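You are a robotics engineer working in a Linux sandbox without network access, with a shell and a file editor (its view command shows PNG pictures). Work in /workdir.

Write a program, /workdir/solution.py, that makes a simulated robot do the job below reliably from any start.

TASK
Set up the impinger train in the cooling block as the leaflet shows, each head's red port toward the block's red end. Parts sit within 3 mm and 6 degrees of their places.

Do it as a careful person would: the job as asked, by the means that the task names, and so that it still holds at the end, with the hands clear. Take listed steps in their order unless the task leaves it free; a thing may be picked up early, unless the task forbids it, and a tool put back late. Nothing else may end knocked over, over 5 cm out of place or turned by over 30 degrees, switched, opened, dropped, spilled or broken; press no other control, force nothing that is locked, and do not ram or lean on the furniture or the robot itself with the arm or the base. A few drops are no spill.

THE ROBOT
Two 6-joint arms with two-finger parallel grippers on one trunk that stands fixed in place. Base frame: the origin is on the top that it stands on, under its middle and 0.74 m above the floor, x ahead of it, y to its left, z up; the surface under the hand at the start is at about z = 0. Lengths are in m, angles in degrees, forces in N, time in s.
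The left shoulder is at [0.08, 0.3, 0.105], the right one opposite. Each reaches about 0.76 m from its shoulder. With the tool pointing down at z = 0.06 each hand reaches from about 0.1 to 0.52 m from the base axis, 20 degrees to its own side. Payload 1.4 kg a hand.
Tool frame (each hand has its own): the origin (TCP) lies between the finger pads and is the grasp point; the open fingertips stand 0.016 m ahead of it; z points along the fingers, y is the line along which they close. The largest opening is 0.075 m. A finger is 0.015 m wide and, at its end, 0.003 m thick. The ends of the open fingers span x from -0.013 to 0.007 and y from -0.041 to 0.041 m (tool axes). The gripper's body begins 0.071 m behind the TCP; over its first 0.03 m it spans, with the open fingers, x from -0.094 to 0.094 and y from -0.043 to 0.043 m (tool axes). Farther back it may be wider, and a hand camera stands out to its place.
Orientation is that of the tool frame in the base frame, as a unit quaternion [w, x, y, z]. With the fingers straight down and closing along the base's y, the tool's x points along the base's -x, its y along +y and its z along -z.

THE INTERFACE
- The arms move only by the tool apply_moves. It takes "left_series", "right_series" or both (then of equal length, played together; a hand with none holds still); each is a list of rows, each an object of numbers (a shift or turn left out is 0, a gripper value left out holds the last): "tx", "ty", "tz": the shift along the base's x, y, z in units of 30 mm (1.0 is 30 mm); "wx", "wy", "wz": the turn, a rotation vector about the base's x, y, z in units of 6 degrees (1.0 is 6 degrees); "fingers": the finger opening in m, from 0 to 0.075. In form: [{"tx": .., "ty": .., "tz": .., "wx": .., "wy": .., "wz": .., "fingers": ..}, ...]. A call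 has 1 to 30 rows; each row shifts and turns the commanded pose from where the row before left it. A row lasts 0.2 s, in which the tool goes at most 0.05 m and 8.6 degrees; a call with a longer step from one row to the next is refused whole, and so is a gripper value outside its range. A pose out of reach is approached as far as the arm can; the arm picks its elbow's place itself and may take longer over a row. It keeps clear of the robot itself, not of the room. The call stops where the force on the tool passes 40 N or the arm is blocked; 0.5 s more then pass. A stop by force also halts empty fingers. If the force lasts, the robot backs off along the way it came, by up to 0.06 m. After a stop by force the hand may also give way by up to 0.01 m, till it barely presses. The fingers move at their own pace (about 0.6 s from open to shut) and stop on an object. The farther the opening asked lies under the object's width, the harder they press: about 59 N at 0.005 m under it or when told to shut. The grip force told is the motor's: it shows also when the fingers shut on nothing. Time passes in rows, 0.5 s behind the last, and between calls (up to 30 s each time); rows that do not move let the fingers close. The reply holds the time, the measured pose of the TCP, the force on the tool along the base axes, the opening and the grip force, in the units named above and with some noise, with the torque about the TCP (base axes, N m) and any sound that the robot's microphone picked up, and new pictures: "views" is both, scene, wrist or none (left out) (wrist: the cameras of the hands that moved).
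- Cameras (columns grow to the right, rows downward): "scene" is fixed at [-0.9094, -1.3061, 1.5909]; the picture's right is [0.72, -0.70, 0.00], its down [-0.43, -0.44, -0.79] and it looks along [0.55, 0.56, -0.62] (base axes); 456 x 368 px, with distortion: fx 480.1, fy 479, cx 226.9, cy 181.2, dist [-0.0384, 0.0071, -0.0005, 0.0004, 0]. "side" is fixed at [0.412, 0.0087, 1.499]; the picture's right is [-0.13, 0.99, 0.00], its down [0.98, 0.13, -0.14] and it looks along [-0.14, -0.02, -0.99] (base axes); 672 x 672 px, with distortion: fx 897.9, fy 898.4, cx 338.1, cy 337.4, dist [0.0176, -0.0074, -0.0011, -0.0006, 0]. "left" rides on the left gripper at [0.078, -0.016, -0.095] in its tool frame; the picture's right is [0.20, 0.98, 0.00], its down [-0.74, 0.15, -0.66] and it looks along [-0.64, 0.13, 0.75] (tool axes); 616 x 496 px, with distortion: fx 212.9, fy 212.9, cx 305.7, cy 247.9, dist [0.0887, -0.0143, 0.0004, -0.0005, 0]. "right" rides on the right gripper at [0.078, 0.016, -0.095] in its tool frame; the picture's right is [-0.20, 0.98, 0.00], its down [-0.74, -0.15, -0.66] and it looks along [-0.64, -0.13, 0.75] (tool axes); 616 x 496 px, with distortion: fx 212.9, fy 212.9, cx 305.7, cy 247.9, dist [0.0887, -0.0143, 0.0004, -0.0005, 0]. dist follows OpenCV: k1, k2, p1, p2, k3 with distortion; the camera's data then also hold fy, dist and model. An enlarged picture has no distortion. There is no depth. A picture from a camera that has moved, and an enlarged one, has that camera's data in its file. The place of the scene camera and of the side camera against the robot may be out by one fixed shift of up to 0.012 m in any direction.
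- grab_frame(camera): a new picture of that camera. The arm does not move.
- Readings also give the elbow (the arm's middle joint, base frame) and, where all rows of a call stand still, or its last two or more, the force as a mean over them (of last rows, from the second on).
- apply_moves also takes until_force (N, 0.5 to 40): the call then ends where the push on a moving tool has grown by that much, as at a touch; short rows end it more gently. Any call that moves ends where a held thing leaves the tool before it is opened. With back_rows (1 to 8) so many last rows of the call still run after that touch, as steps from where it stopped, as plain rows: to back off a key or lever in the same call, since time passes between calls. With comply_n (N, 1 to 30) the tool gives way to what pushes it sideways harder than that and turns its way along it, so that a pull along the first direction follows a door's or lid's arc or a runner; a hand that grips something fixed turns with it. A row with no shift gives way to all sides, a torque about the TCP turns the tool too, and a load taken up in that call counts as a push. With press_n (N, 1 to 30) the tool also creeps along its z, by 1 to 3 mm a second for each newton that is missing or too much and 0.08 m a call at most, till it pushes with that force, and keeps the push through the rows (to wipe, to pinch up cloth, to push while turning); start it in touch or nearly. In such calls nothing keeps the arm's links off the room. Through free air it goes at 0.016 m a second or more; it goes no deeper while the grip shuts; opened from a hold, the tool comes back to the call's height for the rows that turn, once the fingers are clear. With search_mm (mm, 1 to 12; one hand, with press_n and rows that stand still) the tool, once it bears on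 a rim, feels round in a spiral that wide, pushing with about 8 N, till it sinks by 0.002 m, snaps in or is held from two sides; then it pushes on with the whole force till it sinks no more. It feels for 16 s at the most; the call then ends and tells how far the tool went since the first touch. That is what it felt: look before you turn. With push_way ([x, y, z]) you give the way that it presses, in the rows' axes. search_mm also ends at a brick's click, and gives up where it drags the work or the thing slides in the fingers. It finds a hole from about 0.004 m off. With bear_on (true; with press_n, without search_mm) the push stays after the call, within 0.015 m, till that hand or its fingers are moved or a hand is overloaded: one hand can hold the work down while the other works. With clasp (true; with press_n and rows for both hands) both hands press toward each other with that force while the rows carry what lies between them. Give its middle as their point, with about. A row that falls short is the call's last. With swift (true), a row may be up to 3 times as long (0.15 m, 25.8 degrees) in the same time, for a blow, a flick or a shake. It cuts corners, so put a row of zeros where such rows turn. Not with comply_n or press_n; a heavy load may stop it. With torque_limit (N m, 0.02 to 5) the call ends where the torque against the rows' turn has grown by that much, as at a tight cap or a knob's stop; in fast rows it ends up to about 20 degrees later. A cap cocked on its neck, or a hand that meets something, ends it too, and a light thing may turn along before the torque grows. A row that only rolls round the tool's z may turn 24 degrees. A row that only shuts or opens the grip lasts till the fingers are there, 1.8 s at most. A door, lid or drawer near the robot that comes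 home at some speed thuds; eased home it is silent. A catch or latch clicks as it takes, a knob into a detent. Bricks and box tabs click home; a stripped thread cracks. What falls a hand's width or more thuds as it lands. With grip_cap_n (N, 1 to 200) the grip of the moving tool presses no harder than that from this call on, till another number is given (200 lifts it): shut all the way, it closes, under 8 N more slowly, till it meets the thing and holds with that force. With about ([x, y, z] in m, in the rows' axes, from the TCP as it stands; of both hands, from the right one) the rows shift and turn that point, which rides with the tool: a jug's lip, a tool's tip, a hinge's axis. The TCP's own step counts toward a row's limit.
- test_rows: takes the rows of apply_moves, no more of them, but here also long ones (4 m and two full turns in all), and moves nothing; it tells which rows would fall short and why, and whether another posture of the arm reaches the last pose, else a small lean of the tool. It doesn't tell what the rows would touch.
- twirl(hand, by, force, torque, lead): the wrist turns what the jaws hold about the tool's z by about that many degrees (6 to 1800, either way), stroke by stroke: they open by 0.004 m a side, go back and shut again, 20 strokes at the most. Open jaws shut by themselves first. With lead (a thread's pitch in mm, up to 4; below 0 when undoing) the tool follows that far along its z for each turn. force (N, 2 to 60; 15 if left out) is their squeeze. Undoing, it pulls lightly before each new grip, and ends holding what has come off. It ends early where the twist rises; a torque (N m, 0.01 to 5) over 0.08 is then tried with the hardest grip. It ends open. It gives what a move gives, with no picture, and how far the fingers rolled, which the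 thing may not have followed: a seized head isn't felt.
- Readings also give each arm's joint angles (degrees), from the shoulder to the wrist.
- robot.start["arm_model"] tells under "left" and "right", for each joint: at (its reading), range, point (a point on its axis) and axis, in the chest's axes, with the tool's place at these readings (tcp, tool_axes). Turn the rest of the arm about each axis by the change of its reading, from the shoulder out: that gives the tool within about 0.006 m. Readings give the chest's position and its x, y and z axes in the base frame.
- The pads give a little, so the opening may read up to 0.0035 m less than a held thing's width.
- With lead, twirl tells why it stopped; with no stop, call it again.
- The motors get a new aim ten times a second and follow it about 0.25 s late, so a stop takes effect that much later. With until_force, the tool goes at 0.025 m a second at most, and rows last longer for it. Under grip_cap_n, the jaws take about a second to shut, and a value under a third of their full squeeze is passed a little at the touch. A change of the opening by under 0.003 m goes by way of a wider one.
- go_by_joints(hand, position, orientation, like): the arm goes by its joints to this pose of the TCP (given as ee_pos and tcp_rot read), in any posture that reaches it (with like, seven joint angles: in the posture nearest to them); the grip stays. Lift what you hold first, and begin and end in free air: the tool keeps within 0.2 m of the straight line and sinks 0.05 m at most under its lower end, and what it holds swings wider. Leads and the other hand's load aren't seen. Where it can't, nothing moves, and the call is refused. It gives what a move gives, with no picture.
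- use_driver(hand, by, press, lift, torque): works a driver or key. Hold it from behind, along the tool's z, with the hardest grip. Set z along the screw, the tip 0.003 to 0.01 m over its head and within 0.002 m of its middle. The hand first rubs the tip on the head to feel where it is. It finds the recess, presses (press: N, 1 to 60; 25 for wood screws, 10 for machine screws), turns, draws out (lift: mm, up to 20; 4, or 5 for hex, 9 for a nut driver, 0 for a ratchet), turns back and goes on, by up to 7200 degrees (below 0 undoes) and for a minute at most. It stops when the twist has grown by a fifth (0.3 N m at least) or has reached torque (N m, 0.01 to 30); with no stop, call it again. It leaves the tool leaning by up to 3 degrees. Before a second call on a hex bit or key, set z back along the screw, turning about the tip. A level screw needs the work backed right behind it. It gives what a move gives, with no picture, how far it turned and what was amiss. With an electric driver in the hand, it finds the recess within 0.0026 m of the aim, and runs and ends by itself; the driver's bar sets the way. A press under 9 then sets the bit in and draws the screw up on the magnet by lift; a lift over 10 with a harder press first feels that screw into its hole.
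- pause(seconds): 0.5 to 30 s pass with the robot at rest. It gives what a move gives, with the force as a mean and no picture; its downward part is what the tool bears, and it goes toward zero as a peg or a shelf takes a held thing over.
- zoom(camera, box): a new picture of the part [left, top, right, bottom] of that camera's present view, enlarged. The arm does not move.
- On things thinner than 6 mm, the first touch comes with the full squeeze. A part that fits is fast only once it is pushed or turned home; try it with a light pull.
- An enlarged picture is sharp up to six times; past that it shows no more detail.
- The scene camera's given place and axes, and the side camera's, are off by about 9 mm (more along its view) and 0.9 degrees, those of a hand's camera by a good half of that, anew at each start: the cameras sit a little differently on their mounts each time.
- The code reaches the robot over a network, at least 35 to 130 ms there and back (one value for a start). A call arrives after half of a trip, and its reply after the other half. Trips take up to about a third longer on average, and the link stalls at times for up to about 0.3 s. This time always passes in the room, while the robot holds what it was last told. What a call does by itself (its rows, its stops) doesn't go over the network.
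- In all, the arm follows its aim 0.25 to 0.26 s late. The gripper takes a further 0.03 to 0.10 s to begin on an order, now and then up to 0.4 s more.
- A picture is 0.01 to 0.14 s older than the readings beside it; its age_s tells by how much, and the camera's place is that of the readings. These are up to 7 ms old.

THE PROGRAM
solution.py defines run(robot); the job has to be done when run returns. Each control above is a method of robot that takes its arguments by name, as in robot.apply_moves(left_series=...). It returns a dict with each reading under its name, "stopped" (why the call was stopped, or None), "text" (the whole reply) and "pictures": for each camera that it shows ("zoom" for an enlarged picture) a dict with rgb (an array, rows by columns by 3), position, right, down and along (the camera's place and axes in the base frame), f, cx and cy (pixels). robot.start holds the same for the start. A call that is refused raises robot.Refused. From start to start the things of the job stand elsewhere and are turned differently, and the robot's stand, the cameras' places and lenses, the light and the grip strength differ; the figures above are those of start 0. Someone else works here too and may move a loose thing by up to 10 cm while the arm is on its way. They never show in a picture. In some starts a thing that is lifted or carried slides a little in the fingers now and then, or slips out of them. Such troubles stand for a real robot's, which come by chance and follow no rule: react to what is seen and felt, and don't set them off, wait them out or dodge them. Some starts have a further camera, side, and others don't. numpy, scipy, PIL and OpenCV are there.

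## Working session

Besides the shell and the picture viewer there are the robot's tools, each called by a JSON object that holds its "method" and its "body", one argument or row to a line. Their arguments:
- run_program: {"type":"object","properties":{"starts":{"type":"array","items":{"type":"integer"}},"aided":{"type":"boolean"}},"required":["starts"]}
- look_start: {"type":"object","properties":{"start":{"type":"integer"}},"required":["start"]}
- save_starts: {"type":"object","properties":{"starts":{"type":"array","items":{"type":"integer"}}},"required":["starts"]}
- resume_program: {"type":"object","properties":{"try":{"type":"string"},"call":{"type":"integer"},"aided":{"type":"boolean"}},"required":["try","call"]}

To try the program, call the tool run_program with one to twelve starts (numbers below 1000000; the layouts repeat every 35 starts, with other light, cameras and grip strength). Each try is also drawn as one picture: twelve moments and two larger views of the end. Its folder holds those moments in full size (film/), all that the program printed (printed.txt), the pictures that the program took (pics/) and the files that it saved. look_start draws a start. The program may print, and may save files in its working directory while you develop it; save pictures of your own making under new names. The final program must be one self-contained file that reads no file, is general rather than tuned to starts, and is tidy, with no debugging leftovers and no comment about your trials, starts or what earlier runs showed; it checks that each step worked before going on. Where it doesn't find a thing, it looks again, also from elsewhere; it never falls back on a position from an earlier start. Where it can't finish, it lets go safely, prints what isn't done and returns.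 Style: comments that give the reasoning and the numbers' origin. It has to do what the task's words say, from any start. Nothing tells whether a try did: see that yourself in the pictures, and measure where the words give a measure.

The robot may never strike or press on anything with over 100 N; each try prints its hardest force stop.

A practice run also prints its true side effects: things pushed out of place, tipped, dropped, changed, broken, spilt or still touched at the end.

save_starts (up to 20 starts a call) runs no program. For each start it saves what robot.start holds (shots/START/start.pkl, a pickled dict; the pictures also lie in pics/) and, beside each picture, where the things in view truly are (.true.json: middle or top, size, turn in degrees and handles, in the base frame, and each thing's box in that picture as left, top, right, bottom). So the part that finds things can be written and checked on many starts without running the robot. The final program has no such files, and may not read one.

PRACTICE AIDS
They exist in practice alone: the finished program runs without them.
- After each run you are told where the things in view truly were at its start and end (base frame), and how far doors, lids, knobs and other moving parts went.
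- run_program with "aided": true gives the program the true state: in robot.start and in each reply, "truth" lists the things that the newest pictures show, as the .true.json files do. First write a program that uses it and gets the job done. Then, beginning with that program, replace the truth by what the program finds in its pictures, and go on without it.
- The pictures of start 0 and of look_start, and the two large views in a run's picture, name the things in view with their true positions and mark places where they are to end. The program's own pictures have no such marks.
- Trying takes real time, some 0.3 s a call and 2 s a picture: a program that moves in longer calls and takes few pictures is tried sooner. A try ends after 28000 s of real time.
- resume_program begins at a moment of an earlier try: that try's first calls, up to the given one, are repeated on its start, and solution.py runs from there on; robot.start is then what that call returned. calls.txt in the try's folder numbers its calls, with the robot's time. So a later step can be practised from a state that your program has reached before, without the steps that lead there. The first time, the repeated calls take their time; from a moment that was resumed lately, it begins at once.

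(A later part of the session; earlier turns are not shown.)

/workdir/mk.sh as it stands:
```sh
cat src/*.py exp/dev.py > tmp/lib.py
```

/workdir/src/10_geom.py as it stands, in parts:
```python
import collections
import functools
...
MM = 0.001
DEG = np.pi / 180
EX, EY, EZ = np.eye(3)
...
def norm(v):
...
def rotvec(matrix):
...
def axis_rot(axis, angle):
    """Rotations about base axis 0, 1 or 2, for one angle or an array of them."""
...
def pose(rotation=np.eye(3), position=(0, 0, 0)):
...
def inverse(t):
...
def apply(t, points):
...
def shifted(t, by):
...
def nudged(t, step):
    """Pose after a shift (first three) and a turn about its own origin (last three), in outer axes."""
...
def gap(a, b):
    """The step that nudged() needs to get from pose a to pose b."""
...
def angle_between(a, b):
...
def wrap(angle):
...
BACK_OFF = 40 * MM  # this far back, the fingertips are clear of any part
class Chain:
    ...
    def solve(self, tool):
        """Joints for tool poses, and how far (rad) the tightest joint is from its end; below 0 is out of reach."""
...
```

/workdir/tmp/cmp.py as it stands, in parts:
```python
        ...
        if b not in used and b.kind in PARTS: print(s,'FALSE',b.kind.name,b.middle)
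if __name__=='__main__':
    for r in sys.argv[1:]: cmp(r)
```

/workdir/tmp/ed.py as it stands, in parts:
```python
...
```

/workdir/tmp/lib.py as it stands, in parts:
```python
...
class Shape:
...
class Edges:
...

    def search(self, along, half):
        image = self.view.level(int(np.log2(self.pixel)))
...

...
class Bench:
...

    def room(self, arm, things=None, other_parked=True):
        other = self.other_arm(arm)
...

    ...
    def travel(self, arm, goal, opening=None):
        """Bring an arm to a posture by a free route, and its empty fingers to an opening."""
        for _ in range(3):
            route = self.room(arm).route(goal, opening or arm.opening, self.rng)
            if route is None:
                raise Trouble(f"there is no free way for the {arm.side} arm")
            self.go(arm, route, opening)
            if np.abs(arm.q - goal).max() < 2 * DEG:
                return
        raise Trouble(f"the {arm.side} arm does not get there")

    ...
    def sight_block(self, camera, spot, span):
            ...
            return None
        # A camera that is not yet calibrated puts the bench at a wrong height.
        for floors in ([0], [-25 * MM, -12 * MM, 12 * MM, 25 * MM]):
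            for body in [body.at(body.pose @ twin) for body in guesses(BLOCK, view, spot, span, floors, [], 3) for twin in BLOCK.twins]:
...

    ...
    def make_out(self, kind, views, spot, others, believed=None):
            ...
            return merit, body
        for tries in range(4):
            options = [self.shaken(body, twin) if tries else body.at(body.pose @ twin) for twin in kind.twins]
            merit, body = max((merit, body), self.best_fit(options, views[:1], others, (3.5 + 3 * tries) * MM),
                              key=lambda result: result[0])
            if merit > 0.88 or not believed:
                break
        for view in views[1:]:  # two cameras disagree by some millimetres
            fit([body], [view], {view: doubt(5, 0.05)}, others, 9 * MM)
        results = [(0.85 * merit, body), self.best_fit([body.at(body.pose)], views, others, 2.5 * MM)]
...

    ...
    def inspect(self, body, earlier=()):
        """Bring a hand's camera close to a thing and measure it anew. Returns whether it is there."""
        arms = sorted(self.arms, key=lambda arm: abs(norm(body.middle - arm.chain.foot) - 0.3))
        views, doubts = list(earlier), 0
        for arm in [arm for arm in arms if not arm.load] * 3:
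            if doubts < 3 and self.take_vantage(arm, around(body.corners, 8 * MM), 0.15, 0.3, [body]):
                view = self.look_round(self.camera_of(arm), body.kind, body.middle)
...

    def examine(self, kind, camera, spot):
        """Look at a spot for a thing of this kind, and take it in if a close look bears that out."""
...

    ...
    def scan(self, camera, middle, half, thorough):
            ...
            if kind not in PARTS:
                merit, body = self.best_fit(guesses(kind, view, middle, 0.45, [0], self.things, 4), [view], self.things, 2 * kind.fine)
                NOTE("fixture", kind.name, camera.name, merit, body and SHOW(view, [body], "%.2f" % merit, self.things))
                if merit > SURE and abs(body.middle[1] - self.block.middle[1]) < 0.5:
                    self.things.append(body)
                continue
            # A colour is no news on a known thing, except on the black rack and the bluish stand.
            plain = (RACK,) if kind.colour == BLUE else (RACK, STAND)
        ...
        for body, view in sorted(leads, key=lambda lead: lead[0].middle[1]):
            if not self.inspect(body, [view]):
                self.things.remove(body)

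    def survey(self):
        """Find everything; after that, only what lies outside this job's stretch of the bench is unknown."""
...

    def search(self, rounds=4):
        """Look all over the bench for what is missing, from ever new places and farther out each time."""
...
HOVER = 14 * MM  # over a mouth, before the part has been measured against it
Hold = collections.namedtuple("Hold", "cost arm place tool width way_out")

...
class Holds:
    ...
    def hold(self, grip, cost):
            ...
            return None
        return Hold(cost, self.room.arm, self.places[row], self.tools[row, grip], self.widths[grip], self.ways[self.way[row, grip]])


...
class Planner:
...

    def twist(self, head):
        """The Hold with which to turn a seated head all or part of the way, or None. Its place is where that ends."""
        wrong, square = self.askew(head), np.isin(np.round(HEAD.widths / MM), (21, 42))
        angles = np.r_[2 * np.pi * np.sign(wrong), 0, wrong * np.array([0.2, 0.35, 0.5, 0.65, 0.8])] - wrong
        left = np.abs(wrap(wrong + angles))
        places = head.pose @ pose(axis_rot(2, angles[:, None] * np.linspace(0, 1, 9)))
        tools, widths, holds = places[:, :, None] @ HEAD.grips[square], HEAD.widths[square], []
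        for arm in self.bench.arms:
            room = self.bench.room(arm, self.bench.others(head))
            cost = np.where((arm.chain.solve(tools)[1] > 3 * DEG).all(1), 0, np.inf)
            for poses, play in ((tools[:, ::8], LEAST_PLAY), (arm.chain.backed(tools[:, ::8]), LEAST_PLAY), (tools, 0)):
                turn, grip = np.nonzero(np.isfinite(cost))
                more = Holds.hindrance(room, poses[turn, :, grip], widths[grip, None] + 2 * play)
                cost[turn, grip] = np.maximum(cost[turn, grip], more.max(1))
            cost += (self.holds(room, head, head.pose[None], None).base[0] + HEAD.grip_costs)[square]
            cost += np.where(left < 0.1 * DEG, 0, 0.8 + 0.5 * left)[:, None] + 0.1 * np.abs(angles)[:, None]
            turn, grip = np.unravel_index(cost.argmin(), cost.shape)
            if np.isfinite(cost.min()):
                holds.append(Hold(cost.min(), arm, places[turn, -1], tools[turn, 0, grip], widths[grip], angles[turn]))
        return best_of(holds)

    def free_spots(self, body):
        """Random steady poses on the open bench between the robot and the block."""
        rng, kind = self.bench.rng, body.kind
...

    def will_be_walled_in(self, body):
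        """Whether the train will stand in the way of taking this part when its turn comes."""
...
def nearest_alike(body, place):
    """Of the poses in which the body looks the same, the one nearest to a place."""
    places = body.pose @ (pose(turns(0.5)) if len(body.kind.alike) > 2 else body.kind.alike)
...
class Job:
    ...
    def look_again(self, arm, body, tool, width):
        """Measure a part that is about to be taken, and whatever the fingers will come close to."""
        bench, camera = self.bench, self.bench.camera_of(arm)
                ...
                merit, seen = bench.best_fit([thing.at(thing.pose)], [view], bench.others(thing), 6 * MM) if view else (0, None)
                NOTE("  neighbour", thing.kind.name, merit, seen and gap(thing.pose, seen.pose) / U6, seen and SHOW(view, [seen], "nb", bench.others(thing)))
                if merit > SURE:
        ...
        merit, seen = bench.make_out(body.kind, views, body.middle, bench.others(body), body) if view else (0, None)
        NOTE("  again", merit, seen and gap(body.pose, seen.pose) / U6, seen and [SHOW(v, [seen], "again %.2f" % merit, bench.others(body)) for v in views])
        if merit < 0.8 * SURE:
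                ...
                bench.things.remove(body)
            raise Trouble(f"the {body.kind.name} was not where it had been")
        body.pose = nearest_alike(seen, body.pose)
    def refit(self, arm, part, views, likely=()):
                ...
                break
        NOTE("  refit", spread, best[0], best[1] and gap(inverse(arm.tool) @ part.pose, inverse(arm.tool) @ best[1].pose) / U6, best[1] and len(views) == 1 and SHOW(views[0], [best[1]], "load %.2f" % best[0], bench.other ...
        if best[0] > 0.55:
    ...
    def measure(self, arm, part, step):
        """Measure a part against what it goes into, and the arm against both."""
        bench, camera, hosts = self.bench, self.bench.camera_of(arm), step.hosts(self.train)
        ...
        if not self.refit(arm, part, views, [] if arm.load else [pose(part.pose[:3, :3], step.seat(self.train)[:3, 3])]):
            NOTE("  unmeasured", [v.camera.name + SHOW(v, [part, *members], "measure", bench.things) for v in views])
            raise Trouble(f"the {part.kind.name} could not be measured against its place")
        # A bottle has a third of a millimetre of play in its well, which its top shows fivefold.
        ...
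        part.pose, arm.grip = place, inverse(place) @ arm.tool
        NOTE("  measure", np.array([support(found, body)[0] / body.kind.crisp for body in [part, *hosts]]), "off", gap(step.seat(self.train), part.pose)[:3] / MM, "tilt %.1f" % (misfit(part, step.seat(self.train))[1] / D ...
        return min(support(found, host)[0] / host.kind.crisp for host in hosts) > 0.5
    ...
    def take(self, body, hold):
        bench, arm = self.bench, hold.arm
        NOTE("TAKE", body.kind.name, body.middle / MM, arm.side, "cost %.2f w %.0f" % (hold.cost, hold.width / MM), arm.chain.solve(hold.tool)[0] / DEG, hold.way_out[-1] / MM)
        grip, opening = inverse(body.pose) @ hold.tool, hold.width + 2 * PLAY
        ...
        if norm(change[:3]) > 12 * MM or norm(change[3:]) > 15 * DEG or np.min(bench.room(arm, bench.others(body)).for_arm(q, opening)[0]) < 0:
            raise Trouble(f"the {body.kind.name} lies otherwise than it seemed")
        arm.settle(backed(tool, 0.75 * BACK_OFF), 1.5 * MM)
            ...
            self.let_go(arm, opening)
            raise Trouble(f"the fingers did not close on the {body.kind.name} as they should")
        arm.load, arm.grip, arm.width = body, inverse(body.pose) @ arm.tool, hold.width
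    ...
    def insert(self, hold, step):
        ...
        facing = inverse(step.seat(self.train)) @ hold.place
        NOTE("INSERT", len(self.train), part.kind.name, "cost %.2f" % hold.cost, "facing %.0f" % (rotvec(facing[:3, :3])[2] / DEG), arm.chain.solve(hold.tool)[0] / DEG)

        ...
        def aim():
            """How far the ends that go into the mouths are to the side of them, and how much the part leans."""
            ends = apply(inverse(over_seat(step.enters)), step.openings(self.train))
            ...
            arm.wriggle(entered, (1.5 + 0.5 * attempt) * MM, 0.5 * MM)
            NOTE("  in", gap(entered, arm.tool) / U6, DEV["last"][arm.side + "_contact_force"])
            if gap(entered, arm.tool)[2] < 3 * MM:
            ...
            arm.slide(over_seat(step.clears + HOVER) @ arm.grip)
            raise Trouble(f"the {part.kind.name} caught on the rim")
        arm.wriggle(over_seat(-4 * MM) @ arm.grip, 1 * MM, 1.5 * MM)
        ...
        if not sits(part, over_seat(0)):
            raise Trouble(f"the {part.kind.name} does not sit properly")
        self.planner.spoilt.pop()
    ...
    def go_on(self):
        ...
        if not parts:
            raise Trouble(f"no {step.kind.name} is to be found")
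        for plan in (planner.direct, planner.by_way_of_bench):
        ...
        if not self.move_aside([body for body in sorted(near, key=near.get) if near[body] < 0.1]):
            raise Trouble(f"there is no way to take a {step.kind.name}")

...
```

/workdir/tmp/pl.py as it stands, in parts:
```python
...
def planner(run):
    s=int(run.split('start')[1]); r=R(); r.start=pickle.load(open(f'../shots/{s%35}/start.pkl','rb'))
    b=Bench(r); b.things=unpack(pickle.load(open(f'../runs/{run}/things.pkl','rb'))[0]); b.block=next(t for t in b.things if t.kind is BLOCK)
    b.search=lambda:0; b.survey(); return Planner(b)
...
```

View /workdir/tmp/o.png

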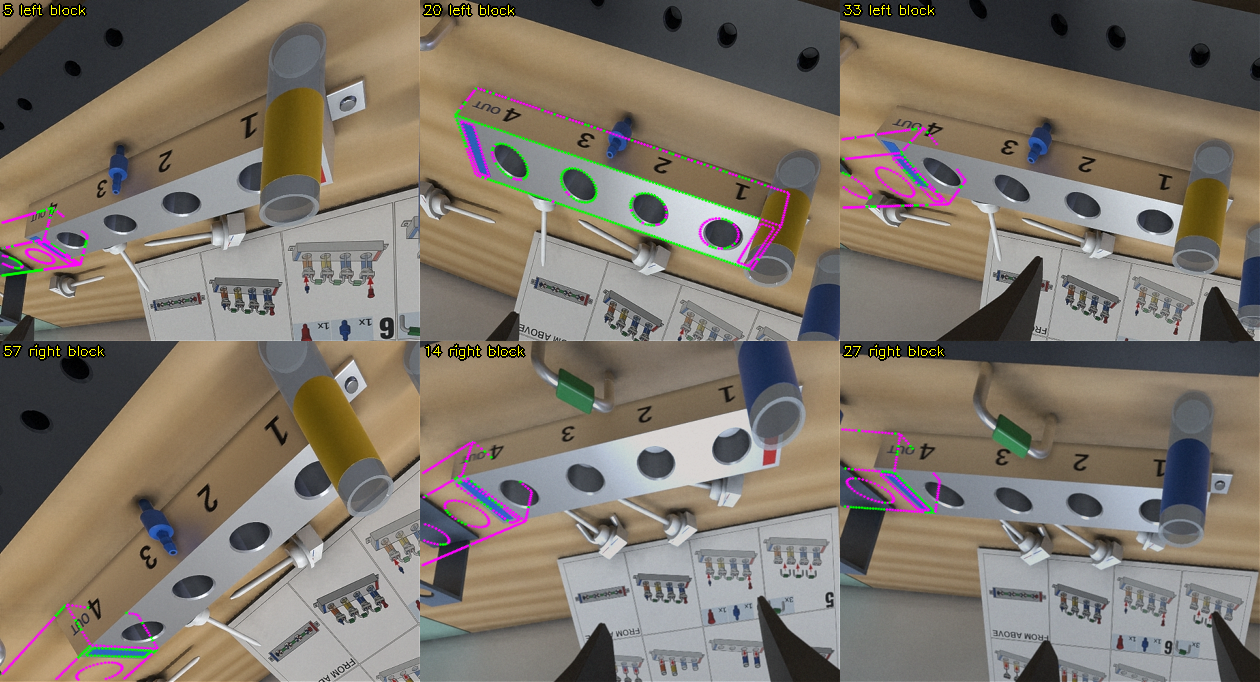

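```bash
cd /workdir; cat > tmp/p3.py <<'E'
from ed import *
# --- bench
sub('60_','''        # A camera that is not yet calibrated puts the bench at a wrong height.
''','''        if self.block:
            body = self.block.at(self.block.pose)
            share, amount = support(fit([body], [view], {body: doubt(25, 4)}, reach=15 * MM)[0], body)
            NOTE("block", camera.name, share, amount, SHOW(view, [body], "block"))
            if share > 0.58 and amount > 0.6:
                return body, view
        # A camera that is not yet calibrated puts the bench at a wrong height.
''')
sub('60_','''                merit, body = self.best_fit(guesses(kind, view, middle, 0.45, [0], self.things, 4), [view], self.things, 2 * kind.fine)
                NOTE("fixture", kind.name, camera.name, merit, body and SHOW(view, [body], "%.2f" % merit, self.things))
                if merit > SURE and abs(body.middle[1] - self.block.middle[1]) < 0.5:
                    self.things.append(body)
                continue
''','''                options = [body for body in guesses(kind, view, middle, 0.45, [0], self.things, 30)
                           if body.middle[0] > 0.1 and abs(body.middle[1] - self.block.middle[1]) < 0.5]
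                merit, body = self.best_fit(options[:5], [view], self.things, 2 * kind.fine)
                NOTE("fixture", kind.name, camera.name, merit, body and SHOW(view, [body], "%.2f" % merit, self.things))
                if merit > 0.9 * SURE:
                    leads.append((body, view))
                    self.things.append(body)
                continue
''')
sub('60_','''            if not self.inspect(body, [view]):
                self.things.remove(body)
''','''            if not (self.inspect(body, [view]) if body.kind in PARTS else body.kind is LEAFLET or self.confirm(body)):
                self.things.remove(body)
''')
sub('60_','''    def examine(self, kind, camera, spot):''','''    def confirm(self, fixture):
        """Like inspect(), for the rack and the stand."""
        for arm in self.nearest_arms(fixture.middle) * 2:
            if self.take_vantage(arm, fixture.corners, 0.25, 0.45, [fixture]):
                view = self.camera_of(arm).look(around(fixture.corners, 25 * MM))
                options = [fixture.at(fixture.pose @ pose(position=EX * by * MM)) for by in (0, -15, 15)]
                merit, seen = self.best_fit(options, [view], self.others(fixture), 14 * MM) if view else (0, None)
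                NOTE("  confirm", fixture.kind.name, merit, seen and gap(fixture.pose, seen.pose) / U6, seen and SHOW(view, [seen], "%.2f" % merit, self.others(fixture)))
                if merit > SURE:
                    fixture.pose = seen.pose
                    return True
        return False

    def examine(self, kind, camera, spot):''')
sub('60_','''        arms = sorted(self.arms, key=lambda arm: abs(norm(body.middle - arm.chain.foot) - 0.3))
        views, doubts = list(earlier), 0
        for arm in [arm for arm in arms if not arm.load] * 3:
''','''        views, doubts = list(earlier), 0
        for arm in self.nearest_arms(body.middle) * 3:
''')
sub('60_','''    def room(self, arm, things=None''','''    def nearest_arms(self, point):
        """The free arms, the one that has the point in the middle of its reach first."""
        return sorted((arm for arm in self.arms if not arm.load), key=lambda arm: abs(norm(point - arm.chain.foot) - 0.3))

    def room(self, arm, things=None''')
between('60_','    def survey(self):','    def search(self','''    def survey(self, rounds):
        """Look for what is missing; after that, only what lies outside this job's stretch of the bench is unknown."""
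        for arm in self.arms:
            self.travel(arm, arm.parked)
        self.search(rounds)
        if LEAFLET not in self.missing():
            y = self.block.middle[1]
            ends = np.concatenate([[y - 0.4, y + 0.4]] + [thing.corners[:, 1] for thing in self.things if thing.kind in PARTS])
            low, high = ends.min() - 0.08, ends.max() + 0.08
            self.unknown = [slab([-1, -2, -1], [2, low, 0.06]), slab([-1, high, -1], [2, 2, 0.06]),
                            slab([0.45, -2, -1], [2, low - 0.1, 0.3]), slab([0.45, y + 0.6, -1], [2, 2, 0.3]),
                            slab([0.69, -2, -1], [2, 2, 2])]

''')
sub('60_','def search(self, rounds=4)','def search(self, rounds)')
sub('60_','''        for _ in range(3):
            route = self.room(arm).route(goal, opening or arm.opening, self.rng)
            if route is None:
                raise Trouble(f"there is no free way for the {arm.side} arm")
            self.go(arm, route, opening)
            if np.abs(arm.q - goal).max() < 2 * DEG:
                return
''','''        for tries in range(4):
            if np.abs(arm.q - goal).max() < 2 * DEG and (tries or opening is None):
                return
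            route = self.room(arm).route(goal, opening or arm.opening, self.rng)
            if route is None:
                raise Trouble(f"there is no free way for the {arm.side} arm")
            self.go(arm, route, opening)
''')
# --- planner
sub('70_','"cost arm place tool width way_out")','"cost arm place tool width opening way_out")')
sub('70_','''        return Hold(cost, self.room.arm, self.places[row], self.tools[row, grip], self.widths[grip], self.ways[self.way[row, grip]])''',
'''        return Hold(cost, self.room.arm, self.places[row], self.tools[row, grip], self.widths[grip],
                    self.widths[grip] + 2 * self.play, self.ways[self.way[row, grip]])''')
between('70_','    def twist(self','    def free_spots','''    def twist(self, head):
        """The Hold with which to turn a seated head all or part of the way, or None. Its way out is the angle."""
        wrong, square = self.askew(head), np.isin(np.round(HEAD.widths / MM), (21, 42))
        angles = np.r_[2 * np.pi * np.sign(wrong), wrong * np.array([0, 0.2, 0.35, 0.5, 0.65, 0.8])] - wrong
        left = np.abs(wrap(wrong + angles))
        places = head.pose @ pose(axis_rot(2, angles[:, None] * np.linspace(0, 1, 9)))
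        tools, widths, holds = places[:, :, None] @ HEAD.grips[square], HEAD.widths[square], []
        for arm, play in itertools.product(self.bench.arms, (2 * PLAY, PLAY, LEAST_PLAY)):
            room = self.bench.room(arm, self.bench.others(head))
            cost = np.where((arm.chain.solve(tools)[1] > 3 * DEG).all(1), 0, np.inf)
            for poses, more in ((tools[:, ::8], 2 * play), (arm.chain.backed(tools[:, ::8]), 2 * play), (tools, 0)):
                turn, grip = np.nonzero(np.isfinite(cost))
                hindrance = Holds.hindrance(room, poses[turn, :, grip], widths[grip, None] + more)
                cost[turn, grip] = np.maximum(cost[turn, grip], hindrance.max(1))
            cost += (self.holds(room, head, head.pose[None], None).base[0] + HEAD.grip_costs)[square] + 0.5 * (play < PLAY)
            cost += (np.where(left < 0.1 * DEG, 0, 0.8 + 0.5 * left) + 0.1 * np.abs(angles))[:, None]
            turn, grip = np.unravel_index(cost.argmin(), cost.shape)
            if np.isfinite(cost.min()):
                holds.append(Hold(cost.min(), arm, places[turn, -1], tools[turn, 0, grip], widths[grip],
                                  widths[grip] + 2 * play, angles[turn]))
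        return best_of(holds)

''')
sub('70_','''    def will_be_walled_in(self, body):''','''    def fetch(self, parts, step):
        """The part to take next for a step and the Hold on it, or None. A detour by the bench counts as 1."""
        found = [(hold.cost, body, hold) for body in parts if (hold := self.direct(body, step))]
        if min([cost for cost, _, _ in found], default=np.inf) > 3:
            found += [(hold.cost + 1, body, hold) for body in parts if (hold := self.by_way_of_bench(body, step))]
        return min(found, key=lambda entry: entry[0])[1:] if found else None

    def will_be_walled_in(self, body):''')
E
cd tmp; python3 p3.py; cd ..
cat > src/80_job.py <<'E'


# ---------------------------------------------------------------------------
# The job
# ---------------------------------------------------------------------------

ASKEW = 4 * DEG  # two thirds of what the task allows, which leaves room for the error of measuring


def sits(part, seat):
    """Whether a part is home and upright. The holes leave only a head free to face any way."""
    return norm(part.pose[:3, 3] - seat[:3, 3]) < 2 * MM and angle_between(part.pose[:3, 2], seat[:3, 2]) < ASKEW


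def nearest_alike(body, place):
    """Of the poses in which the body looks the same, the one nearest to a place."""
    places = body.pose @ (pose(turns(0.5)) if len(body.kind.alike) > 2 else body.kind.alike)
    return places[np.square(places - place).sum((1, 2)).argmin()]


class Job:
    def __init__(self, robot):
        self.bench = Bench(robot)
        self.planner, self.train, self.within_reach = None, [], set()
        self.unfound, self.twists, self.finished = 0, collections.Counter(), False

    # -- Measuring at the hand -----------------------------------------------

    def look_again(self, arm, body, hold):
        """Measure a part that is about to be taken, and whatever the fingers will come close to."""
        bench, camera = self.bench, self.bench.camera_of(arm)
        hand = arm.balls(arm.chain.solve(hold.tool)[0], hold.opening)[Room.ARM:]
        for thing in bench.others(body, *self.train):
            if thing.kind not in (MAST, FOOT_PLATE, LEAFLET) and clearance(hand, [thing]).min() < 8 * MM:
                view = camera.look(around(thing.corners, 10 * MM))
                merit, seen = bench.best_fit([thing.at(thing.pose)], [view], bench.others(thing), 6 * MM) if view else (0, None)
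                NOTE("  neighbour", thing.kind.name, merit, seen and gap(thing.pose, seen.pose) / U6, seen and SHOW(view, [seen], "nb", bench.others(thing)))
                if merit > SURE:
                    thing.pose = seen.pose
        view = camera.look(around(body.corners, 20 * MM))
        views = [view] + bench.views_of([body], 1, 15 * MM, skip=[camera])
        merit, seen = bench.make_out(body.kind, views, body.middle, bench.others(body), body) if view else (0, None)
        NOTE("  again", merit, seen and gap(body.pose, nearest_alike(seen, body.pose)) / U6, seen and [SHOW(v, [seen], "again %.2f" % merit, bench.others(body)) for v in views])
        if merit < 0.8 * SURE:
            if not bench.inspect(body):
                bench.things.remove(body)
            raise Trouble(f"the {body.kind.name} was not where it had been")
        body.pose = nearest_alike(seen, body.pose)

    def refit(self, arm, part, views, likely=()):
        """Fit a part that is in the fingers, where it may have slid or swung about the line of the grip, or in its hole."""
        bench, best, held = self.bench, (0, None), arm.load is part
        frame = arm.tool if held else pose(position=part.middle)
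        free = np.array([5, 1.5, 5, 1.5, 10, 1.5] if held else [2, 2, 4, 3, 3, 6])
        axes = np.kron(np.eye(2), frame[:3, :3])
        for spread in (0, 0.6, 1.5, 3):
            slips = bench.rng.normal(size=(10 if spread else 1, 6)) * free * np.repeat([0.7 * MM, 1.3 * DEG], 3) * spread
            options = [part.at(place) for place in [frame @ nudged(pose(), slip) @ inverse(frame) @ part.pose for slip in slips] + list(likely)]
            result = bench.best_fit(options, views, bench.others(part), 5 * MM, axes @ doubt(free[:3], free[3:]) @ axes.T, tracked=True)
            best = result if result[0] > best[0] + 0.06 else best
            if best[0] > SURE + 0.1 * (spread == 0):
                break
        NOTE("  refit", spread, best[0], best[1] and gap(inverse(frame) @ part.pose, inverse(frame) @ nearest_alike(best[1], part.pose)) / U6, best[1] and len(views) == 1 and SHOW(views[0], [best[1]], "load %.2f" % best[0], bench.others(part)))
        if best[0] > 0.55:
            part.pose = nearest_alike(best[1], part.pose)
            if held:
                arm.grip = inverse(part.pose) @ arm.tool
        return best[0] > 0.55

    def find_load(self, arm):
        view = self.bench.camera_of(arm).look(around(arm.load.corners, 15 * MM))
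        return view and self.refit(arm, arm.load, [view])

    def locate(self, view, members):
        """Correct where a picture was taken from, by the members of the train in it. Returns whether it shows them."""
        start, best = view.pose, (0, view.pose)
        for shift in [np.zeros(3), *around(np.zeros(3), 6 * MM)]:
            view.pose = shifted(start, shift)
            found, _ = fit(members, [view], {view: doubt(3, 0.3)}, self.bench.things, 7 * MM)
            share = np.concatenate([[0], *(edges.agreement() / edges.body.kind.crisp for edges in found)]).mean()
            best = (share, view.pose) if share > best[0] + 0.05 else best
            if best[0] > SURE:
                break
        view.pose, view.share = best[1], best[0]
        return best[0] > 0.45

    def find_facing(self, head, views):
        """Fit how a seated head is turned: a push on its ports or on a corner may have turned it."""
        tie, others = doubt(0.3, [0.1, 0.1, 8]), self.bench.others(head)
        merit, seen = self.bench.best_fit([head.at(head.pose)], views, others, 4 * MM, tie, tracked=True)
        if merit < SURE:
            options = [head.at(head.pose @ pose(axis_rot(2, by * DEG))) for by in range(-75, 76, 15)]
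            other_merit, other = self.bench.best_fit(options, views, others, 4 * MM, tie, tracked=True)
            merit, seen = (other_merit, other) if other_merit > merit + 0.15 else (merit, seen)
        if merit > 0.5:
            head.pose = seen.pose

    def measure(self, arm, part, step):
        """Measure a part against what it goes into, and the arm against both."""
        bench, camera, hosts = self.bench, self.bench.camera_of(arm), step.hosts(self.train)
        points = np.r_[around(part.corners, 6 * MM), around(step.openings(self.train), 0.5 * part.shape.radius + 25 * MM)]
        members = [member for member in self.train if member is not part and member.distance(points).min() < 25 * MM]
        own = camera.look(points)
        arm_in_view = own and inverse(own.pose) @ arm.chain.base
        if not (own and self.locate(own, members)):
            NOTE("  unlocated", own and own.share, own and SHOW(own, [part, *members], "measure", bench.things))
            raise Trouble(f"the place of the {part.kind.name} is not to be seen")
        views = [own] + [view for view in bench.views_of([part], 2, points=points, skip=[camera]) if self.locate(view, members)]
        arm.realign(own.pose @ arm_in_view)
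        for host in hosts:
            if host.kind is HEAD:
                self.find_facing(host, views)
        if not self.refit(arm, part, views, [] if arm.load else [pose(part.pose[:3, :3], step.seat(self.train)[:3, 3])]):
            NOTE("  unmeasured", [v.camera.name + SHOW(v, [part, *members], "measure", bench.things) for v in views])
            raise Trouble(f"the {part.kind.name} could not be measured against its place")
        # A bottle has a third of a millimetre of play in its well, which its top shows fivefold.
        free = {host: doubt([0.7, 0.7, 0.1], [0.3, 0.3, 2]) for host in hosts if host is not bench.block}
        found, _ = fit([part, *members], views, free | {part: doubt(2, 3)} | {view: doubt(3, 0.3) for view in views}, bench.things, 2.5 * MM)
        place = part.pose
        arm.realign(own.pose @ arm_in_view)
        if arm.load:
            part.pose, arm.grip = place, inverse(place) @ arm.tool
        NOTE("  measure", np.array([support(found, body)[0] / body.kind.crisp for body in [part, *hosts]]), np.array([v.share for v in views]), "off", gap(step.seat(self.train), part.pose)[:3] / MM, "tilt %.1f" % (angle_between(part.pose[:3, 2], EZ) / DEG), "arm", gap(inverse(arm.chain.base) @ arm.tool, arm.tool)[:3] / MM, "yaw", np.array([self.planner.askew(h) for h in [part, *hosts] if h.kind is HEAD]) / DEG, " ".join(v.camera.name + SHOW(v, [part, *members], "measure", bench.things) for v in views))

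    def check(self, part, step):
        """Whether a part sits in its place. A no has to hold from several sides; a part that none shows is lost."""
        bench, seen = self.bench, False
        for tries, arm in enumerate(bench.nearest_arms(part.middle) * 2):
            outlook, mouths = bench.camera_of(arm).outlook(), around(step.openings(self.train) + EZ * 15 * MM, 25 * MM)
            in_sight = outlook.holds(outlook.project(mouths)) & ~outlook.blocked(mouths)
            if tries or not in_sight.all() or norm(outlook.eye - part.middle) > 0.35:
                bench.take_vantage(arm, mouths, 0.18, 0.3, [part, *step.hosts(self.train)])
            with contextlib.suppress(Trouble):
                self.measure(arm, part, step)
                seen = True
                if sits(part, step.seat(self.train)):
                    return True
        if not seen:
            bench.things.remove(part)
        return False

    def true_up(self):
        """The holes fix the train better than a picture does: keep only the heads' facing from what was measured."""
        for step, part in zip(STEPS, self.train[1:]):
            part.pose = step.seat(self.train) @ pose(axis_rot(2, self.planner.askew(part) * (part.kind is HEAD)))

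    # -- Taking and leaving --------------------------------------------------

    def approach(self, hold):
        self.planner.spoilt.append(hold.tool)  # till it has worked
        self.bench.travel(hold.arm, hold.arm.chain.solve(hold.arm.chain.backed(hold.tool))[0], hold.opening)

    def close_on(self, body, hold, tool):
        arm = hold.arm
        try:
            arm.settle(arm.chain.backed(tool, 0.75 * BACK_OFF), 1.5 * MM)
            arm.slide(arm.chain.backed(tool, 4 * MM))
            arm.settle(tool, 1 * MM, tries=2)
            arm.set_jaws(0)
            NOTE("  width", arm.opening / MM, gap(tool, arm.tool) / U6)
            if not -4.5 * MM < arm.opening - hold.width < 2.5 * MM:  # the pads give by up to 3.5 mm
                raise Trouble(f"the fingers did not close on the {body.kind.name} as they should")
        except Trouble:
            self.let_go(arm, hold.opening)
            raise

    def let_go(self, arm, opening):
        arm.load = None
        arm.set_jaws(opening)
        arm.slide(arm.chain.backed(arm.tool))

    def take(self, body, hold):
        arm, grip = hold.arm, inverse(body.pose) @ hold.tool
        NOTE("TAKE", body.kind.name, body.middle / MM, arm.side, "cost %.2f w %.0f" % (hold.cost, hold.width / MM), np.round(arm.chain.solve(hold.tool)[0] / DEG), hold.way_out[-1] / MM)
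        self.approach(hold)
        self.look_again(arm, body, hold)
        tool = body.pose @ grip
        change, q = gap(hold.tool, tool), arm.chain.solve(np.array([tool, arm.chain.backed(tool, 0.45 * BACK_OFF)]))[0]
        room = self.bench.room(arm, self.bench.others(body)).for_arm(q, hold.opening)[0].min()
        if norm(change[:3]) > 12 * MM or norm(change[3:]) > 15 * DEG or room < 0:
            raise Trouble(f"the {body.kind.name} lies otherwise than it seemed")
        self.close_on(body, hold, tool)
        arm.load, arm.grip, arm.width = body, inverse(body.pose) @ arm.tool, hold.width
        arm.slide(*shifted(arm.tool, hold.way_out))
        self.find_load(arm)
        self.planner.spoilt.pop()

    def put_down(self, hold):
        arm, part = hold.arm, hold.arm.load
        NOTE("DOWN", part.kind.name, hold.place[:3, 3] / MM, "cost %.2f" % hold.cost, np.round(arm.chain.solve(hold.tool)[0] / DEG))
        self.bench.travel(arm, arm.chain.solve(shifted(hold.tool, hold.way_out[-1]))[0])
        self.find_load(arm)
        arm.settle(shifted(hold.place @ arm.grip, 6 * MM * EZ), 1.5 * MM)
        arm.slide(hold.place @ arm.grip, pace=3 * MM)
        self.let_go(arm, hold.opening)
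        if not self.bench.inspect(part):
            self.bench.things.remove(part)

    def insert(self, hold, step):
        arm, part = hold.arm, hold.arm.load
        facing = inverse(step.seat(self.train)) @ hold.place
        NOTE("INSERT", len(self.train), part.kind.name, "cost %.2f" % hold.cost, "facing %.0f" % (rotvec(facing[:3, :3])[2] / DEG), np.round(arm.chain.solve(hold.tool)[0] / DEG))

        def over_seat(height):
            return step.seat(self.train) @ facing @ pose(position=EZ * height)

        def aim():
            """How far the ends that go into the mouths are to the side of them, and how much the part leans."""
            ends = apply(inverse(over_seat(step.enters)), step.openings(self.train))
            off = (apply(part.pose, ends) - step.openings(self.train)) @ self.train[0].pose[:3, :2]
            return norm(off).max(), angle_between(part.pose[:3, 2], self.train[0].pose[:3, 2])

        self.planner.spoilt.append(hold.tool)
        self.bench.travel(arm, arm.chain.solve(shifted(hold.tool, hold.way_out[-1]))[0])
        self.find_load(arm)
        self.measure(arm, part, step)
        try:
            arm.settle(over_seat(step.clears + 9 * MM) @ arm.grip, 2.5 * MM)
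            for attempt in range(4):
                arm.settle(over_seat(step.enters + 5 * MM) @ arm.grip, 1.2 * MM)
                if attempt % 2 == 0:
                    ends = around(step.openings(self.train) + EZ * 8 * MM, 8 * MM)
                    self.bench.take_vantage(self.bench.other_arm(arm), np.r_[ends, [part.middle]], 0.18, 0.35, [part, *step.hosts(self.train)], helping=True)
                for _ in range(3):
                    self.measure(arm, part, step)
                    NOTE("  aim", aim()[0] / MM, aim()[1] / DEG)
                    close = aim()[0] < 2 * MM and aim()[1] < 2 * DEG
                    arm.settle(over_seat(step.enters + 3 * MM) @ arm.grip, 1 * MM, tries=2)
                    if close:
                        break
                entered = over_seat(step.enters - 7 * MM) @ arm.grip
                arm.wriggle(entered, (1.5 + 0.5 * attempt) * MM, 0.5 * MM)
                NOTE("  in", gap(entered, arm.tool) / U6, DEV["last"][arm.side + "_contact_force"])
                if gap(entered, arm.tool)[2] < 3 * MM:
                    break
            else:
                raise Trouble(f"the {part.kind.name} caught on the rim")
            arm.wriggle(over_seat(-4 * MM) @ arm.grip, 1 * MM, 1.5 * MM)
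        except Trouble:
            arm.slide(shifted(arm.tool, EZ * gap(part.pose, over_seat(step.clears + HOVER))[2]))
            raise
        NOTE("  home", gap(over_seat(0) @ arm.grip, arm.tool) / U6, DEV["last"][arm.side + "_contact_force"], DEV["last"]["text"][-150:].replace("\n", "|") if "sound" in DEV["last"]["text"] else "")
        self.let_go(arm, hold.opening)
        self.measure(arm, part, step)
        if not sits(part, step.seat(self.train)):
            raise Trouble(f"the {part.kind.name} does not sit properly")
        self.planner.spoilt.pop()
        self.train.append(part)

    def turn(self, head, hold):
        """Turn a head where it sits."""
        arm, step, grip = hold.arm, STEPS[self.train.index(head) - 1], inverse(head.pose) @ hold.tool
        NOTE("TURN", self.train.index(head), arm.side, "from %.0f by %.0f cost %.2f w %.0f" % (self.planner.askew(head) / DEG, hold.way_out / DEG, hold.cost, hold.width / MM), np.round(arm.chain.solve(hold.tool)[0] / DEG))
        self.twists[head] += 1
        self.approach(hold)
        self.measure(arm, head, step)
        self.close_on(head, hold, head.pose @ grip)
        try:
            # The fingers have turned the head to suit themselves.
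            angle = hold.way_out + gap(arm.tool @ inverse(grip), hold.place @ pose(axis_rot(2, -hold.way_out)))[5]
            pivot = pose(position=head.pose[:3, 3])
            arc = pivot @ pose(axis_rot(2, np.linspace(0, angle, 2 + int(abs(angle) / (3 * DEG))))) @ inverse(pivot) @ arm.tool
            arm.slide(*arc[1:])
            arm.settle(arc[-1], 1 * MM, tries=2)
        finally:
            head.pose = arm.tool @ inverse(grip)
            self.true_up()
            self.let_go(arm, hold.opening)
        self.measure(arm, head, step)
        self.planner.spoilt.pop()

    # -- What to do next -----------------------------------------------------

    def deliver(self, arm):
        """Put a held part into its place if it is due and can get there, or else on the bench."""
        planner, part, step = self.planner, arm.load, STEPS[len(self.train) - 1]
        if abs(arm.opening - arm.width) > 2 * MM:
            arm.set_jaws(0)
        if arm.opening < 1.5 * MM:
            NOTE("LOST", part.kind.name, part.middle / MM)
            arm.load = None
            arm.set_jaws(20 * MM)
            seat = step.seat(self.train)
            if part.kind is step.kind and norm(gap(part.pose, seat)[:2]) < 10 * MM:
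                part.pose = pose(part.pose[:3, :3], seat[:3, 3])  # it may have dropped into its place
            else:
                self.bench.things.remove(part)
            return
        due = part.kind is step.kind and all(abs(planner.askew(host)) < 3 * ASKEW for host in step.hosts(self.train) if host.kind is HEAD)
        straight = due and cheapest(np.zeros(1), planner.where_it_goes(arm, part, step, held=True))
        if straight and straight.cost < 3:
            return self.insert(straight, step)
        aside = planner.by_way_of_bench(part, step if part.kind is step.kind else planner.last_step_of(part))
        if straight and not (aside and aside.cost + 1 < straight.cost):
            return self.insert(straight, step)
        if not aside:
            raise Trouble(f"there is no place to put the {part.kind.name} down")
        self.put_down(aside)

    def move_aside(self, bodies):
        for body in bodies:
            hold = self.planner.by_way_of_bench(body, self.planner.last_step_of(body))
            if hold:
                self.take(body, hold)
                return True
        return False

    def neighbours(self, parts):
        near = {body: min(body.distance(part.corners).min() for part in parts) for body in self.planner.loose() if body not in parts}
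        return [body for body in sorted(near, key=near.get) if near[body] < 0.1]

    def square_heads(self):
        for head in self.train:
            if head.kind is HEAD and abs(self.planner.askew(head)) > ASKEW and self.twists[head] < 10:
                hold = self.planner.twist(head)
                if hold:
                    self.turn(head, hold)
                    return True
        return False

    def clear_the_way(self):
        """Take one of the parts that lie on the block, or that the growing train would wall in."""
        planner = self.planner
        urgent = [body for body in planner.loose() if body not in self.within_reach and not planner.socket_of(body)
                  and (planner.lies_over_block(body) or planner.will_be_walled_in(body))]
        self.within_reach = set(planner.loose()) - set(urgent)
        return self.move_aside(urgent)

    def fetch_next(self):
        bench, planner, step = self.bench, self.planner, STEPS[len(self.train) - 1]
        parts = [body for body in planner.loose() if body.kind is step.kind]
        if not parts or len(bench.missing()) > self.unfound:
            bench.survey(2)
            self.unfound = len(bench.missing())
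            if not any(body.kind is step.kind for body in planner.loose()):
                raise Trouble(f"no {step.kind.name} is to be found")
            return
        placed_already = [body for body in parts if planner.socket_of(body) is step]
        for part in placed_already:
            if self.check(part, step):
                self.train.append(part)
            if part in self.train or part not in bench.things:
                return
        if self.clear_the_way():
            return
        plan = planner.fetch(placed_already or parts, step)
        if plan:
            self.take(*plan)
        elif not self.move_aside(self.neighbours(parts)):
            raise Trouble(f"there is no way to take a {step.kind.name}")

    def check_train(self):
        """Look at every part once more; the job goes on from the first one that is amiss."""
        for k, (step, part) in enumerate(zip(STEPS, self.train[1:]), 1):
            if not self.check(part, step):
                del self.train[k:]
                return
            self.true_up()
        self.finished = not self.square_heads()

    def go_on(self):
        self.true_up()
        for arm in self.bench.arms:
            if arm.load:
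                return self.deliver(arm)
        if not self.square_heads():
            self.fetch_next() if len(self.train) <= len(STEPS) else self.check_train()

    def work(self):
        self.bench.calibrate()
        self.planner = Planner(self.bench)
        self.train = self.planner.train
        self.carry_on()

    def carry_on(self):
        troubles = collections.Counter()
        for _ in range(160):
            if self.finished:
                break
            try:
                self.go_on()
            except Trouble as trouble:
                NOTE("TROUBLE", trouble)
                troubles[len(self.train)] += 1
                if troubles[len(self.train)] > 4:
                    raise
            SAVE(self)
        for arm in self.bench.arms:
            self.bench.travel(arm, arm.parked)
E
sed -i 's/^import collections$/import collections\nimport contextlib/' src/10_geom.py
sh mk.sh; cat > tmp/t33.py <<'E'
# offline dry run of the executive with perfect execution
from pl import *
class Dry(Job):
    def mv(s,arm,tool,opening,tag):
        q=arm.chain.solve(tool)[0]; t0=time.time(); r=s.bench.room(arm).route(q,opening,s.bench.rng)
        if r is None: s.log.append('NOROUTE(%s)'%tag); raise Trouble('no route')
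        s.put(arm,tool,opening)
    def put(s,arm,tool,opening): arm.reading=arm.told.tool(arm.chain.solve(tool)[0]-arm.slip); arm.opening=opening; arm.realign(pose())
    def take(s,body,h):
        s.planner.spoilt.append(h.tool); s.mv(h.arm,h.arm.chain.backed(h.tool),h.opening,'take'); s.planner.spoilt.pop()
        a=h.arm; c=s.bench.room(a,s.bench.others(body)).for_arm(a.chain.solve(h.tool[None])[0],h.opening)[0][0]
        s.log.append('%s%s%d(%.1f%s)'%({'b':'U' if body.kind is BRIDGE else 'B','y':'B','o':'B','h':'H','n':'Z' if body.kind is NOZZLE else 'N'}[body.kind.name[0]],a.side[0],round(h.width/MM),h.cost,' c%.0f'%(c/MM) if c<.005 else ''))
        a.load,a.grip,a.width=body,inverse(body.pose)@h.tool,h.width; s.put(a,shifted(h.tool,h.way_out[-1]),h.width)
    def end(s,h,tag):
        a=h.arm; s.planner.spoilt.append(h.tool); s.mv(a,shifted(h.tool,h.way_out[-1]),a.opening,tag); s.planner.spoilt.pop()
        p=a.load; a.load=None; p.pose=h.place; s.put(a,a.chain.backed(h.tool),h.opening); return p
    def put_down(s,h): s.end(h,'down'); s.log.append('v')
    def insert(s,h,step): s.train.append(s.end(h,'ins')); s.log.append('#%d%s'%(len(s.train)-1,'(%.1f)'%h.cost if h.cost>2 else ''))
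    def turn(s,head,h):
        s.twists[head]+=1; s.planner.spoilt.append(h.tool); s.mv(h.arm,h.arm.chain.backed(h.tool),h.opening,'turn'); s.planner.spoilt.pop()
        s.put(h.arm,h.arm.chain.backed(h.place@inverse(head.pose)@h.tool),h.opening); head.pose=h.place; s.log.append('T')
    def check(s,*a): return True
def dry(run):
    s=int(run.split('start')[1]); r=R(); r.start=pickle.load(open(f'../shots/{s%35}/start.pkl','rb')); DEV['dir']='/workdir/tmp'
    j=Dry(r); b=j.bench; j.log=[]
    b.things=unpack(records(f'../runs/{run}/states.pkl')[0]['things'] if os.path.exists(f'../runs/{run}/states.pkl') else pickle.load(open(f'../runs/{run}/things.pkl','rb'))[0])
    b.block=next(t for t in b.things if t.kind is BLOCK)
    for t in b.things:
        if t.kind is RACK and t.middle[0]<.1: t.pose=shifted(b.block.pose,[-.13,0,0])
        if t.kind in BOTTLES and t.pose[2,3]>.03: t.pose[2,3]=0
    b.search=b.travel=lambda *a:0; j.planner=Planner(b); j.train=j.planner.train; b.survey(1); j.unfound=len(b.missing())
    for a in b.arms: j.put(a,a.chain.tool(a.parked),.075)
    t0=time.time(); n=0
    for _ in range(90):
        try: j.go_on()
        except Trouble as t:
            j.log.append('['+str(t)[:30]+']'); n+=1
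            if n>3: break
        if j.finished or time.time()-t0>200: break
    print(run,'OK' if j.finished else 'FAIL','%.0fs'%(time.time()-t0),' '.join(j.log),flush=True); return j
if __name__=='__main__':
    for run in sys.argv[1:]: dry(run)
E
cd tmp; export OPENBLAS_NUM_THREADS=1; (timeout 550 python3 t33.py 016_start{0,1,2,3,6,7,8,9} > a.txt 2>&1 &) ; timeout 550 python3 t33.py 016_start{10,11,12,13} 015_start{4,5,26,30} 010_start{18,31} > b.txt 2>&1; cat a.txt b.txt
```

```text
016_start0 OK 16s Ul13(1.1) v Ur13(0.8) v Bl32(0.2) #1 Bl32(0.2) #2 Bl32(0.3) #3 Br32(0.0) #4 Hr42(3.1) #5(2.2) T Hr42(2.2) v Hr42(3.0 c5) #6(2.2) T Hr6(5.2) v Hl42(2.8) #7(2.6) T T Hr6(7.3 c4) v Hr42(2.5) #8(2.3) T Ul13(0.6) #9 Ur13(0.6) #10 Ul13(1.7) v Ur13(0.6) #11 Zl22(1.4) #12 Nl16(3.0) v Nr8(2.1) #13
016_start1 OK 24s Bl32(0.2) #1 Br32(0.3) #2 Br32(0.3) #3 Br32(0.0) #4 Hr42(2.2) #5 T Hr42(2.2) v Hr42(2.1) #6 T Hr42(4.2 c2) v Hr42(2.3) #7(2.1) T Hr6(4.0) v Hr42(1.8) #8 Ur13(0.8) #9 Ur57(2.8) #10 Ur13(3.9) v Ur57(2.8) #11 Zr15(5.0 c4) v Zl22(2.6) #12 Nl16(2.5) v Nr8(1.8) #13
016_start2 FAIL 10s Ur13(1.4) v Br32(0.2) #1 Bl32(0.2) #2 Bl32(0.8) #3 Bl32(1.3) #4 Hr42(2.6) [there is no place to put the h] v Hr42(2.5) #5(2.2) T Hr42(3.3) v Hr42(2.4) #6(2.2) T [there is no way to take a head] [there is no way to take a head] [there is no way to take a head]
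016_start3 FAIL 10s Bl32(0.1) #1 Br32(0.3) #2 Bl32(0.2) #3 Br32(0.3) #4 Hr42(2.2) v Hl42(2.0) #5 T Hr6(3.8) v Hr42(2.2) #6 T Hr6(4.7) v Hr42(2.2) #7 T [there is no way to take a head] [there is no way to take a head] [there is no way to take a head] [there is no way to take a head]
016_start6 OK 17s Ur13(1.4) v Bl32(0.2) #1 Bl32(0.3) #2 Br32(0.6) #3 Bl32(1.3) #4 Hr42(2.3) v Hl42(1.9) #5 T Hr42(2.3) v Hl42(2.8) #6(2.7) T T Hr42(3.4) v Hl42(2.6) #7(2.3) T Hr6(4.3) v Hl42(3.1) #8(2.3) T Ur13(0.5) #9 Ur13(0.9) #10 Ur57(7.9 c1) v Ur13(1.2) #11 Zr22(1.4) #12 Nl16(2.3) v Nr8(1.9) #13
016_start7 FAIL 9s Hr42(3.0) v Hr42(4.4) v Br32(0.0) #1 Br32(0.3) #2 Br32(0.0) #3 Br32(0.0) #4 Hr42(2.3) #5 T Hr42(2.7) #6(2.5) T Hl42(2.6) v Hr42(2.4) #7(2.2) T Ur13(3.7) v [there is no way to take a head] [there is no way to take a head] [there is no way to take a head] [there is no way to take a head]
016_start8 OK 11s Hl42(2.7) v Bl32(0.0) #1 Bl32(0.1) #2 Bl32(0.2) #3 Br32(0.2) #4 Hl42(1.3) #5 Hr42(2.4) #6 T Hr42(3.7) v Hr42(2.6) #7(2.1) T Hl6(5.4) v Hl42(2.9) #8(2.7) T T Ul13(0.6) #9 Ul13(0.6) #10 Ur13(1.1) #11 Zl22(1.4) #12 Nl16(2.8) v Nr8(2.1) #13
016_start10 FAIL 10s Br32(0.2) #1 Bl32(0.3) #2 Br32(0.2) #3 Br32(0.8) #4 Hr42(3.2 c4) NOROUTE(ins) [no route] #5(2.7) T T Hr42(2.5) v Hl42(1.9) #6 T [there is no way to take a head] [there is no way to take a head] [there is no way to take a head]
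016_start11 FAIL 9s Ul13(1.3) v Bl32(0.0) #1 Bl32(0.1) #2 Bl32(0.3) #3 Br32(0.8) #4 Hr42(3.1) [there is no place to put the h] [there is no place to put the h] v Hr42(2.1) #5 T Hr6(4.4) v Hl42(1.9) #6 T Hr42(3.2) [there is no place to put the h] [there is no place to put the h]
016_start12 FAIL 11s Bl32(0.2) #1 Bl32(0.2) #2 Br32(0.3) #3 Br32(0.0) #4 Hr42(2.5) v Hl42(2.3) #5(2.0) T Hl6(3.0) v Hl42(1.0) #6 Hr6(4.4) v Hl42(2.5) #7(2.3) T [there is no way to take a head] [there is no way to take a head] [there is no way to take a head] [there is no way to take a head]
016_start13 FAIL 14s Nr16(5.2 c4) v Hr6(5.0) v Br32(0.1) #1 Br32(0.3) #2 Br32(0.0) #3 Br32(1.3) #4 Hr42(2.5) #5(2.2) T Hr42(2.4) v Hr42(2.2) #6 T Hr42(4.7) v Hr42(2.6) #7(2.4) T [there is no way to take a head] [there is no way to take a head] [there is no way to take a head] [there is no way to take a head]
015_start4 FAIL 9s Hl6(5.9) v Bl32(0.0) #1 Bl32(0.2) #2 Bl32(0.0) #3 Bl32(0.0) #4 Hl42(2.3) #5(2.2) T Hl42(2.8) v Hl42(2.4) #6(2.2) T Ul13(0.9) v Hl42(3.5) #7 T [there is no way to take a head] [there is no way to take a head] [there is no way to take a head] [there is no way to take a head]
015_start5 OK 10s Br32(0.0) #1 Br32(0.3) #2 Br32(0.3) #3 Br32(0.0) #4 Hr42(2.7) #5(2.5) T T Hr42(3.3 c5) #6 T Hr42(4.3 c2) #7(2.1) T Hr6(6.8 c4) v Hr42(2.8) #8(2.5) T Ur13(0.9) #9 Ur57(2.8) #10 Ur13(3.2) v Ur57(2.8) #11 Zr22(1.9) #12 Nr8(1.8) #13
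015_start26 FAIL 8s Hr6(5.7 c3) v Br32(0.0) #1 Br32(0.1) #2 Br32(0.6) #3 Br32(0.3) #4 Hl42(2.1) #5 T Hr42(2.7) v Hr42(2.3) #6(2.1) T Hr42(3.2) v Hr42(2.4) #7(2.2) T Ur13(3.0) v [there is no way to take a head] [there is no way to take a head] [there is no way to take a head] [there is no way to take a head]
015_start30 OK 18s Bl32(0.3) #1 Br32(0.3) #2 Br32(1.3) #3 Br32(0.3) #4 Hr42(2.1) v Hl42(1.9) #5 T Hr42(2.8) v Hl42(2.0) #6 T Hr6(4.8) v Hl42(2.9) #7(2.7) T Hr42(5.0 c2) v Hr42(2.7) #8(2.5) T Ur13(0.9) #9 Ur57(3.1) #10 Ur13(3.2) v Ur57(2.8) #11 Zl22(3.4) #12 Nr8(1.8) #13
010_start18 OK 16s Zr22(5.2) v Br32(0.1) #1 Br32(0.3) #2 Br32(0.3) #3 Br32(1.4) #4 Hr42(2.4) #5(2.2) T Hr42(2.7) #6(2.2) T Hr6(3.5) v Hl42(1.5) #7 T Hr6(4.8) v Hr42(3.0) #8(2.5) T Ur13(0.6) #9 Ur13(2.6 c4) #10 Ur13(3.4) v Ur57(3.2) #11 Zl22(2.7) #12 Nr8(1.8) #13
010_start31 FAIL 5s Ul13(9.5 c2) v Zl22(3.3 c4) v Bl32(0.0) #1 Bl32(0.6) #2 Bl32(1.1) #3 Br32(0.1) #4 Hr42(6.1 c1) [there is no place to put the h] [there is no place to put the h] [there is no place to put the h] [there is no place to put the h]
```

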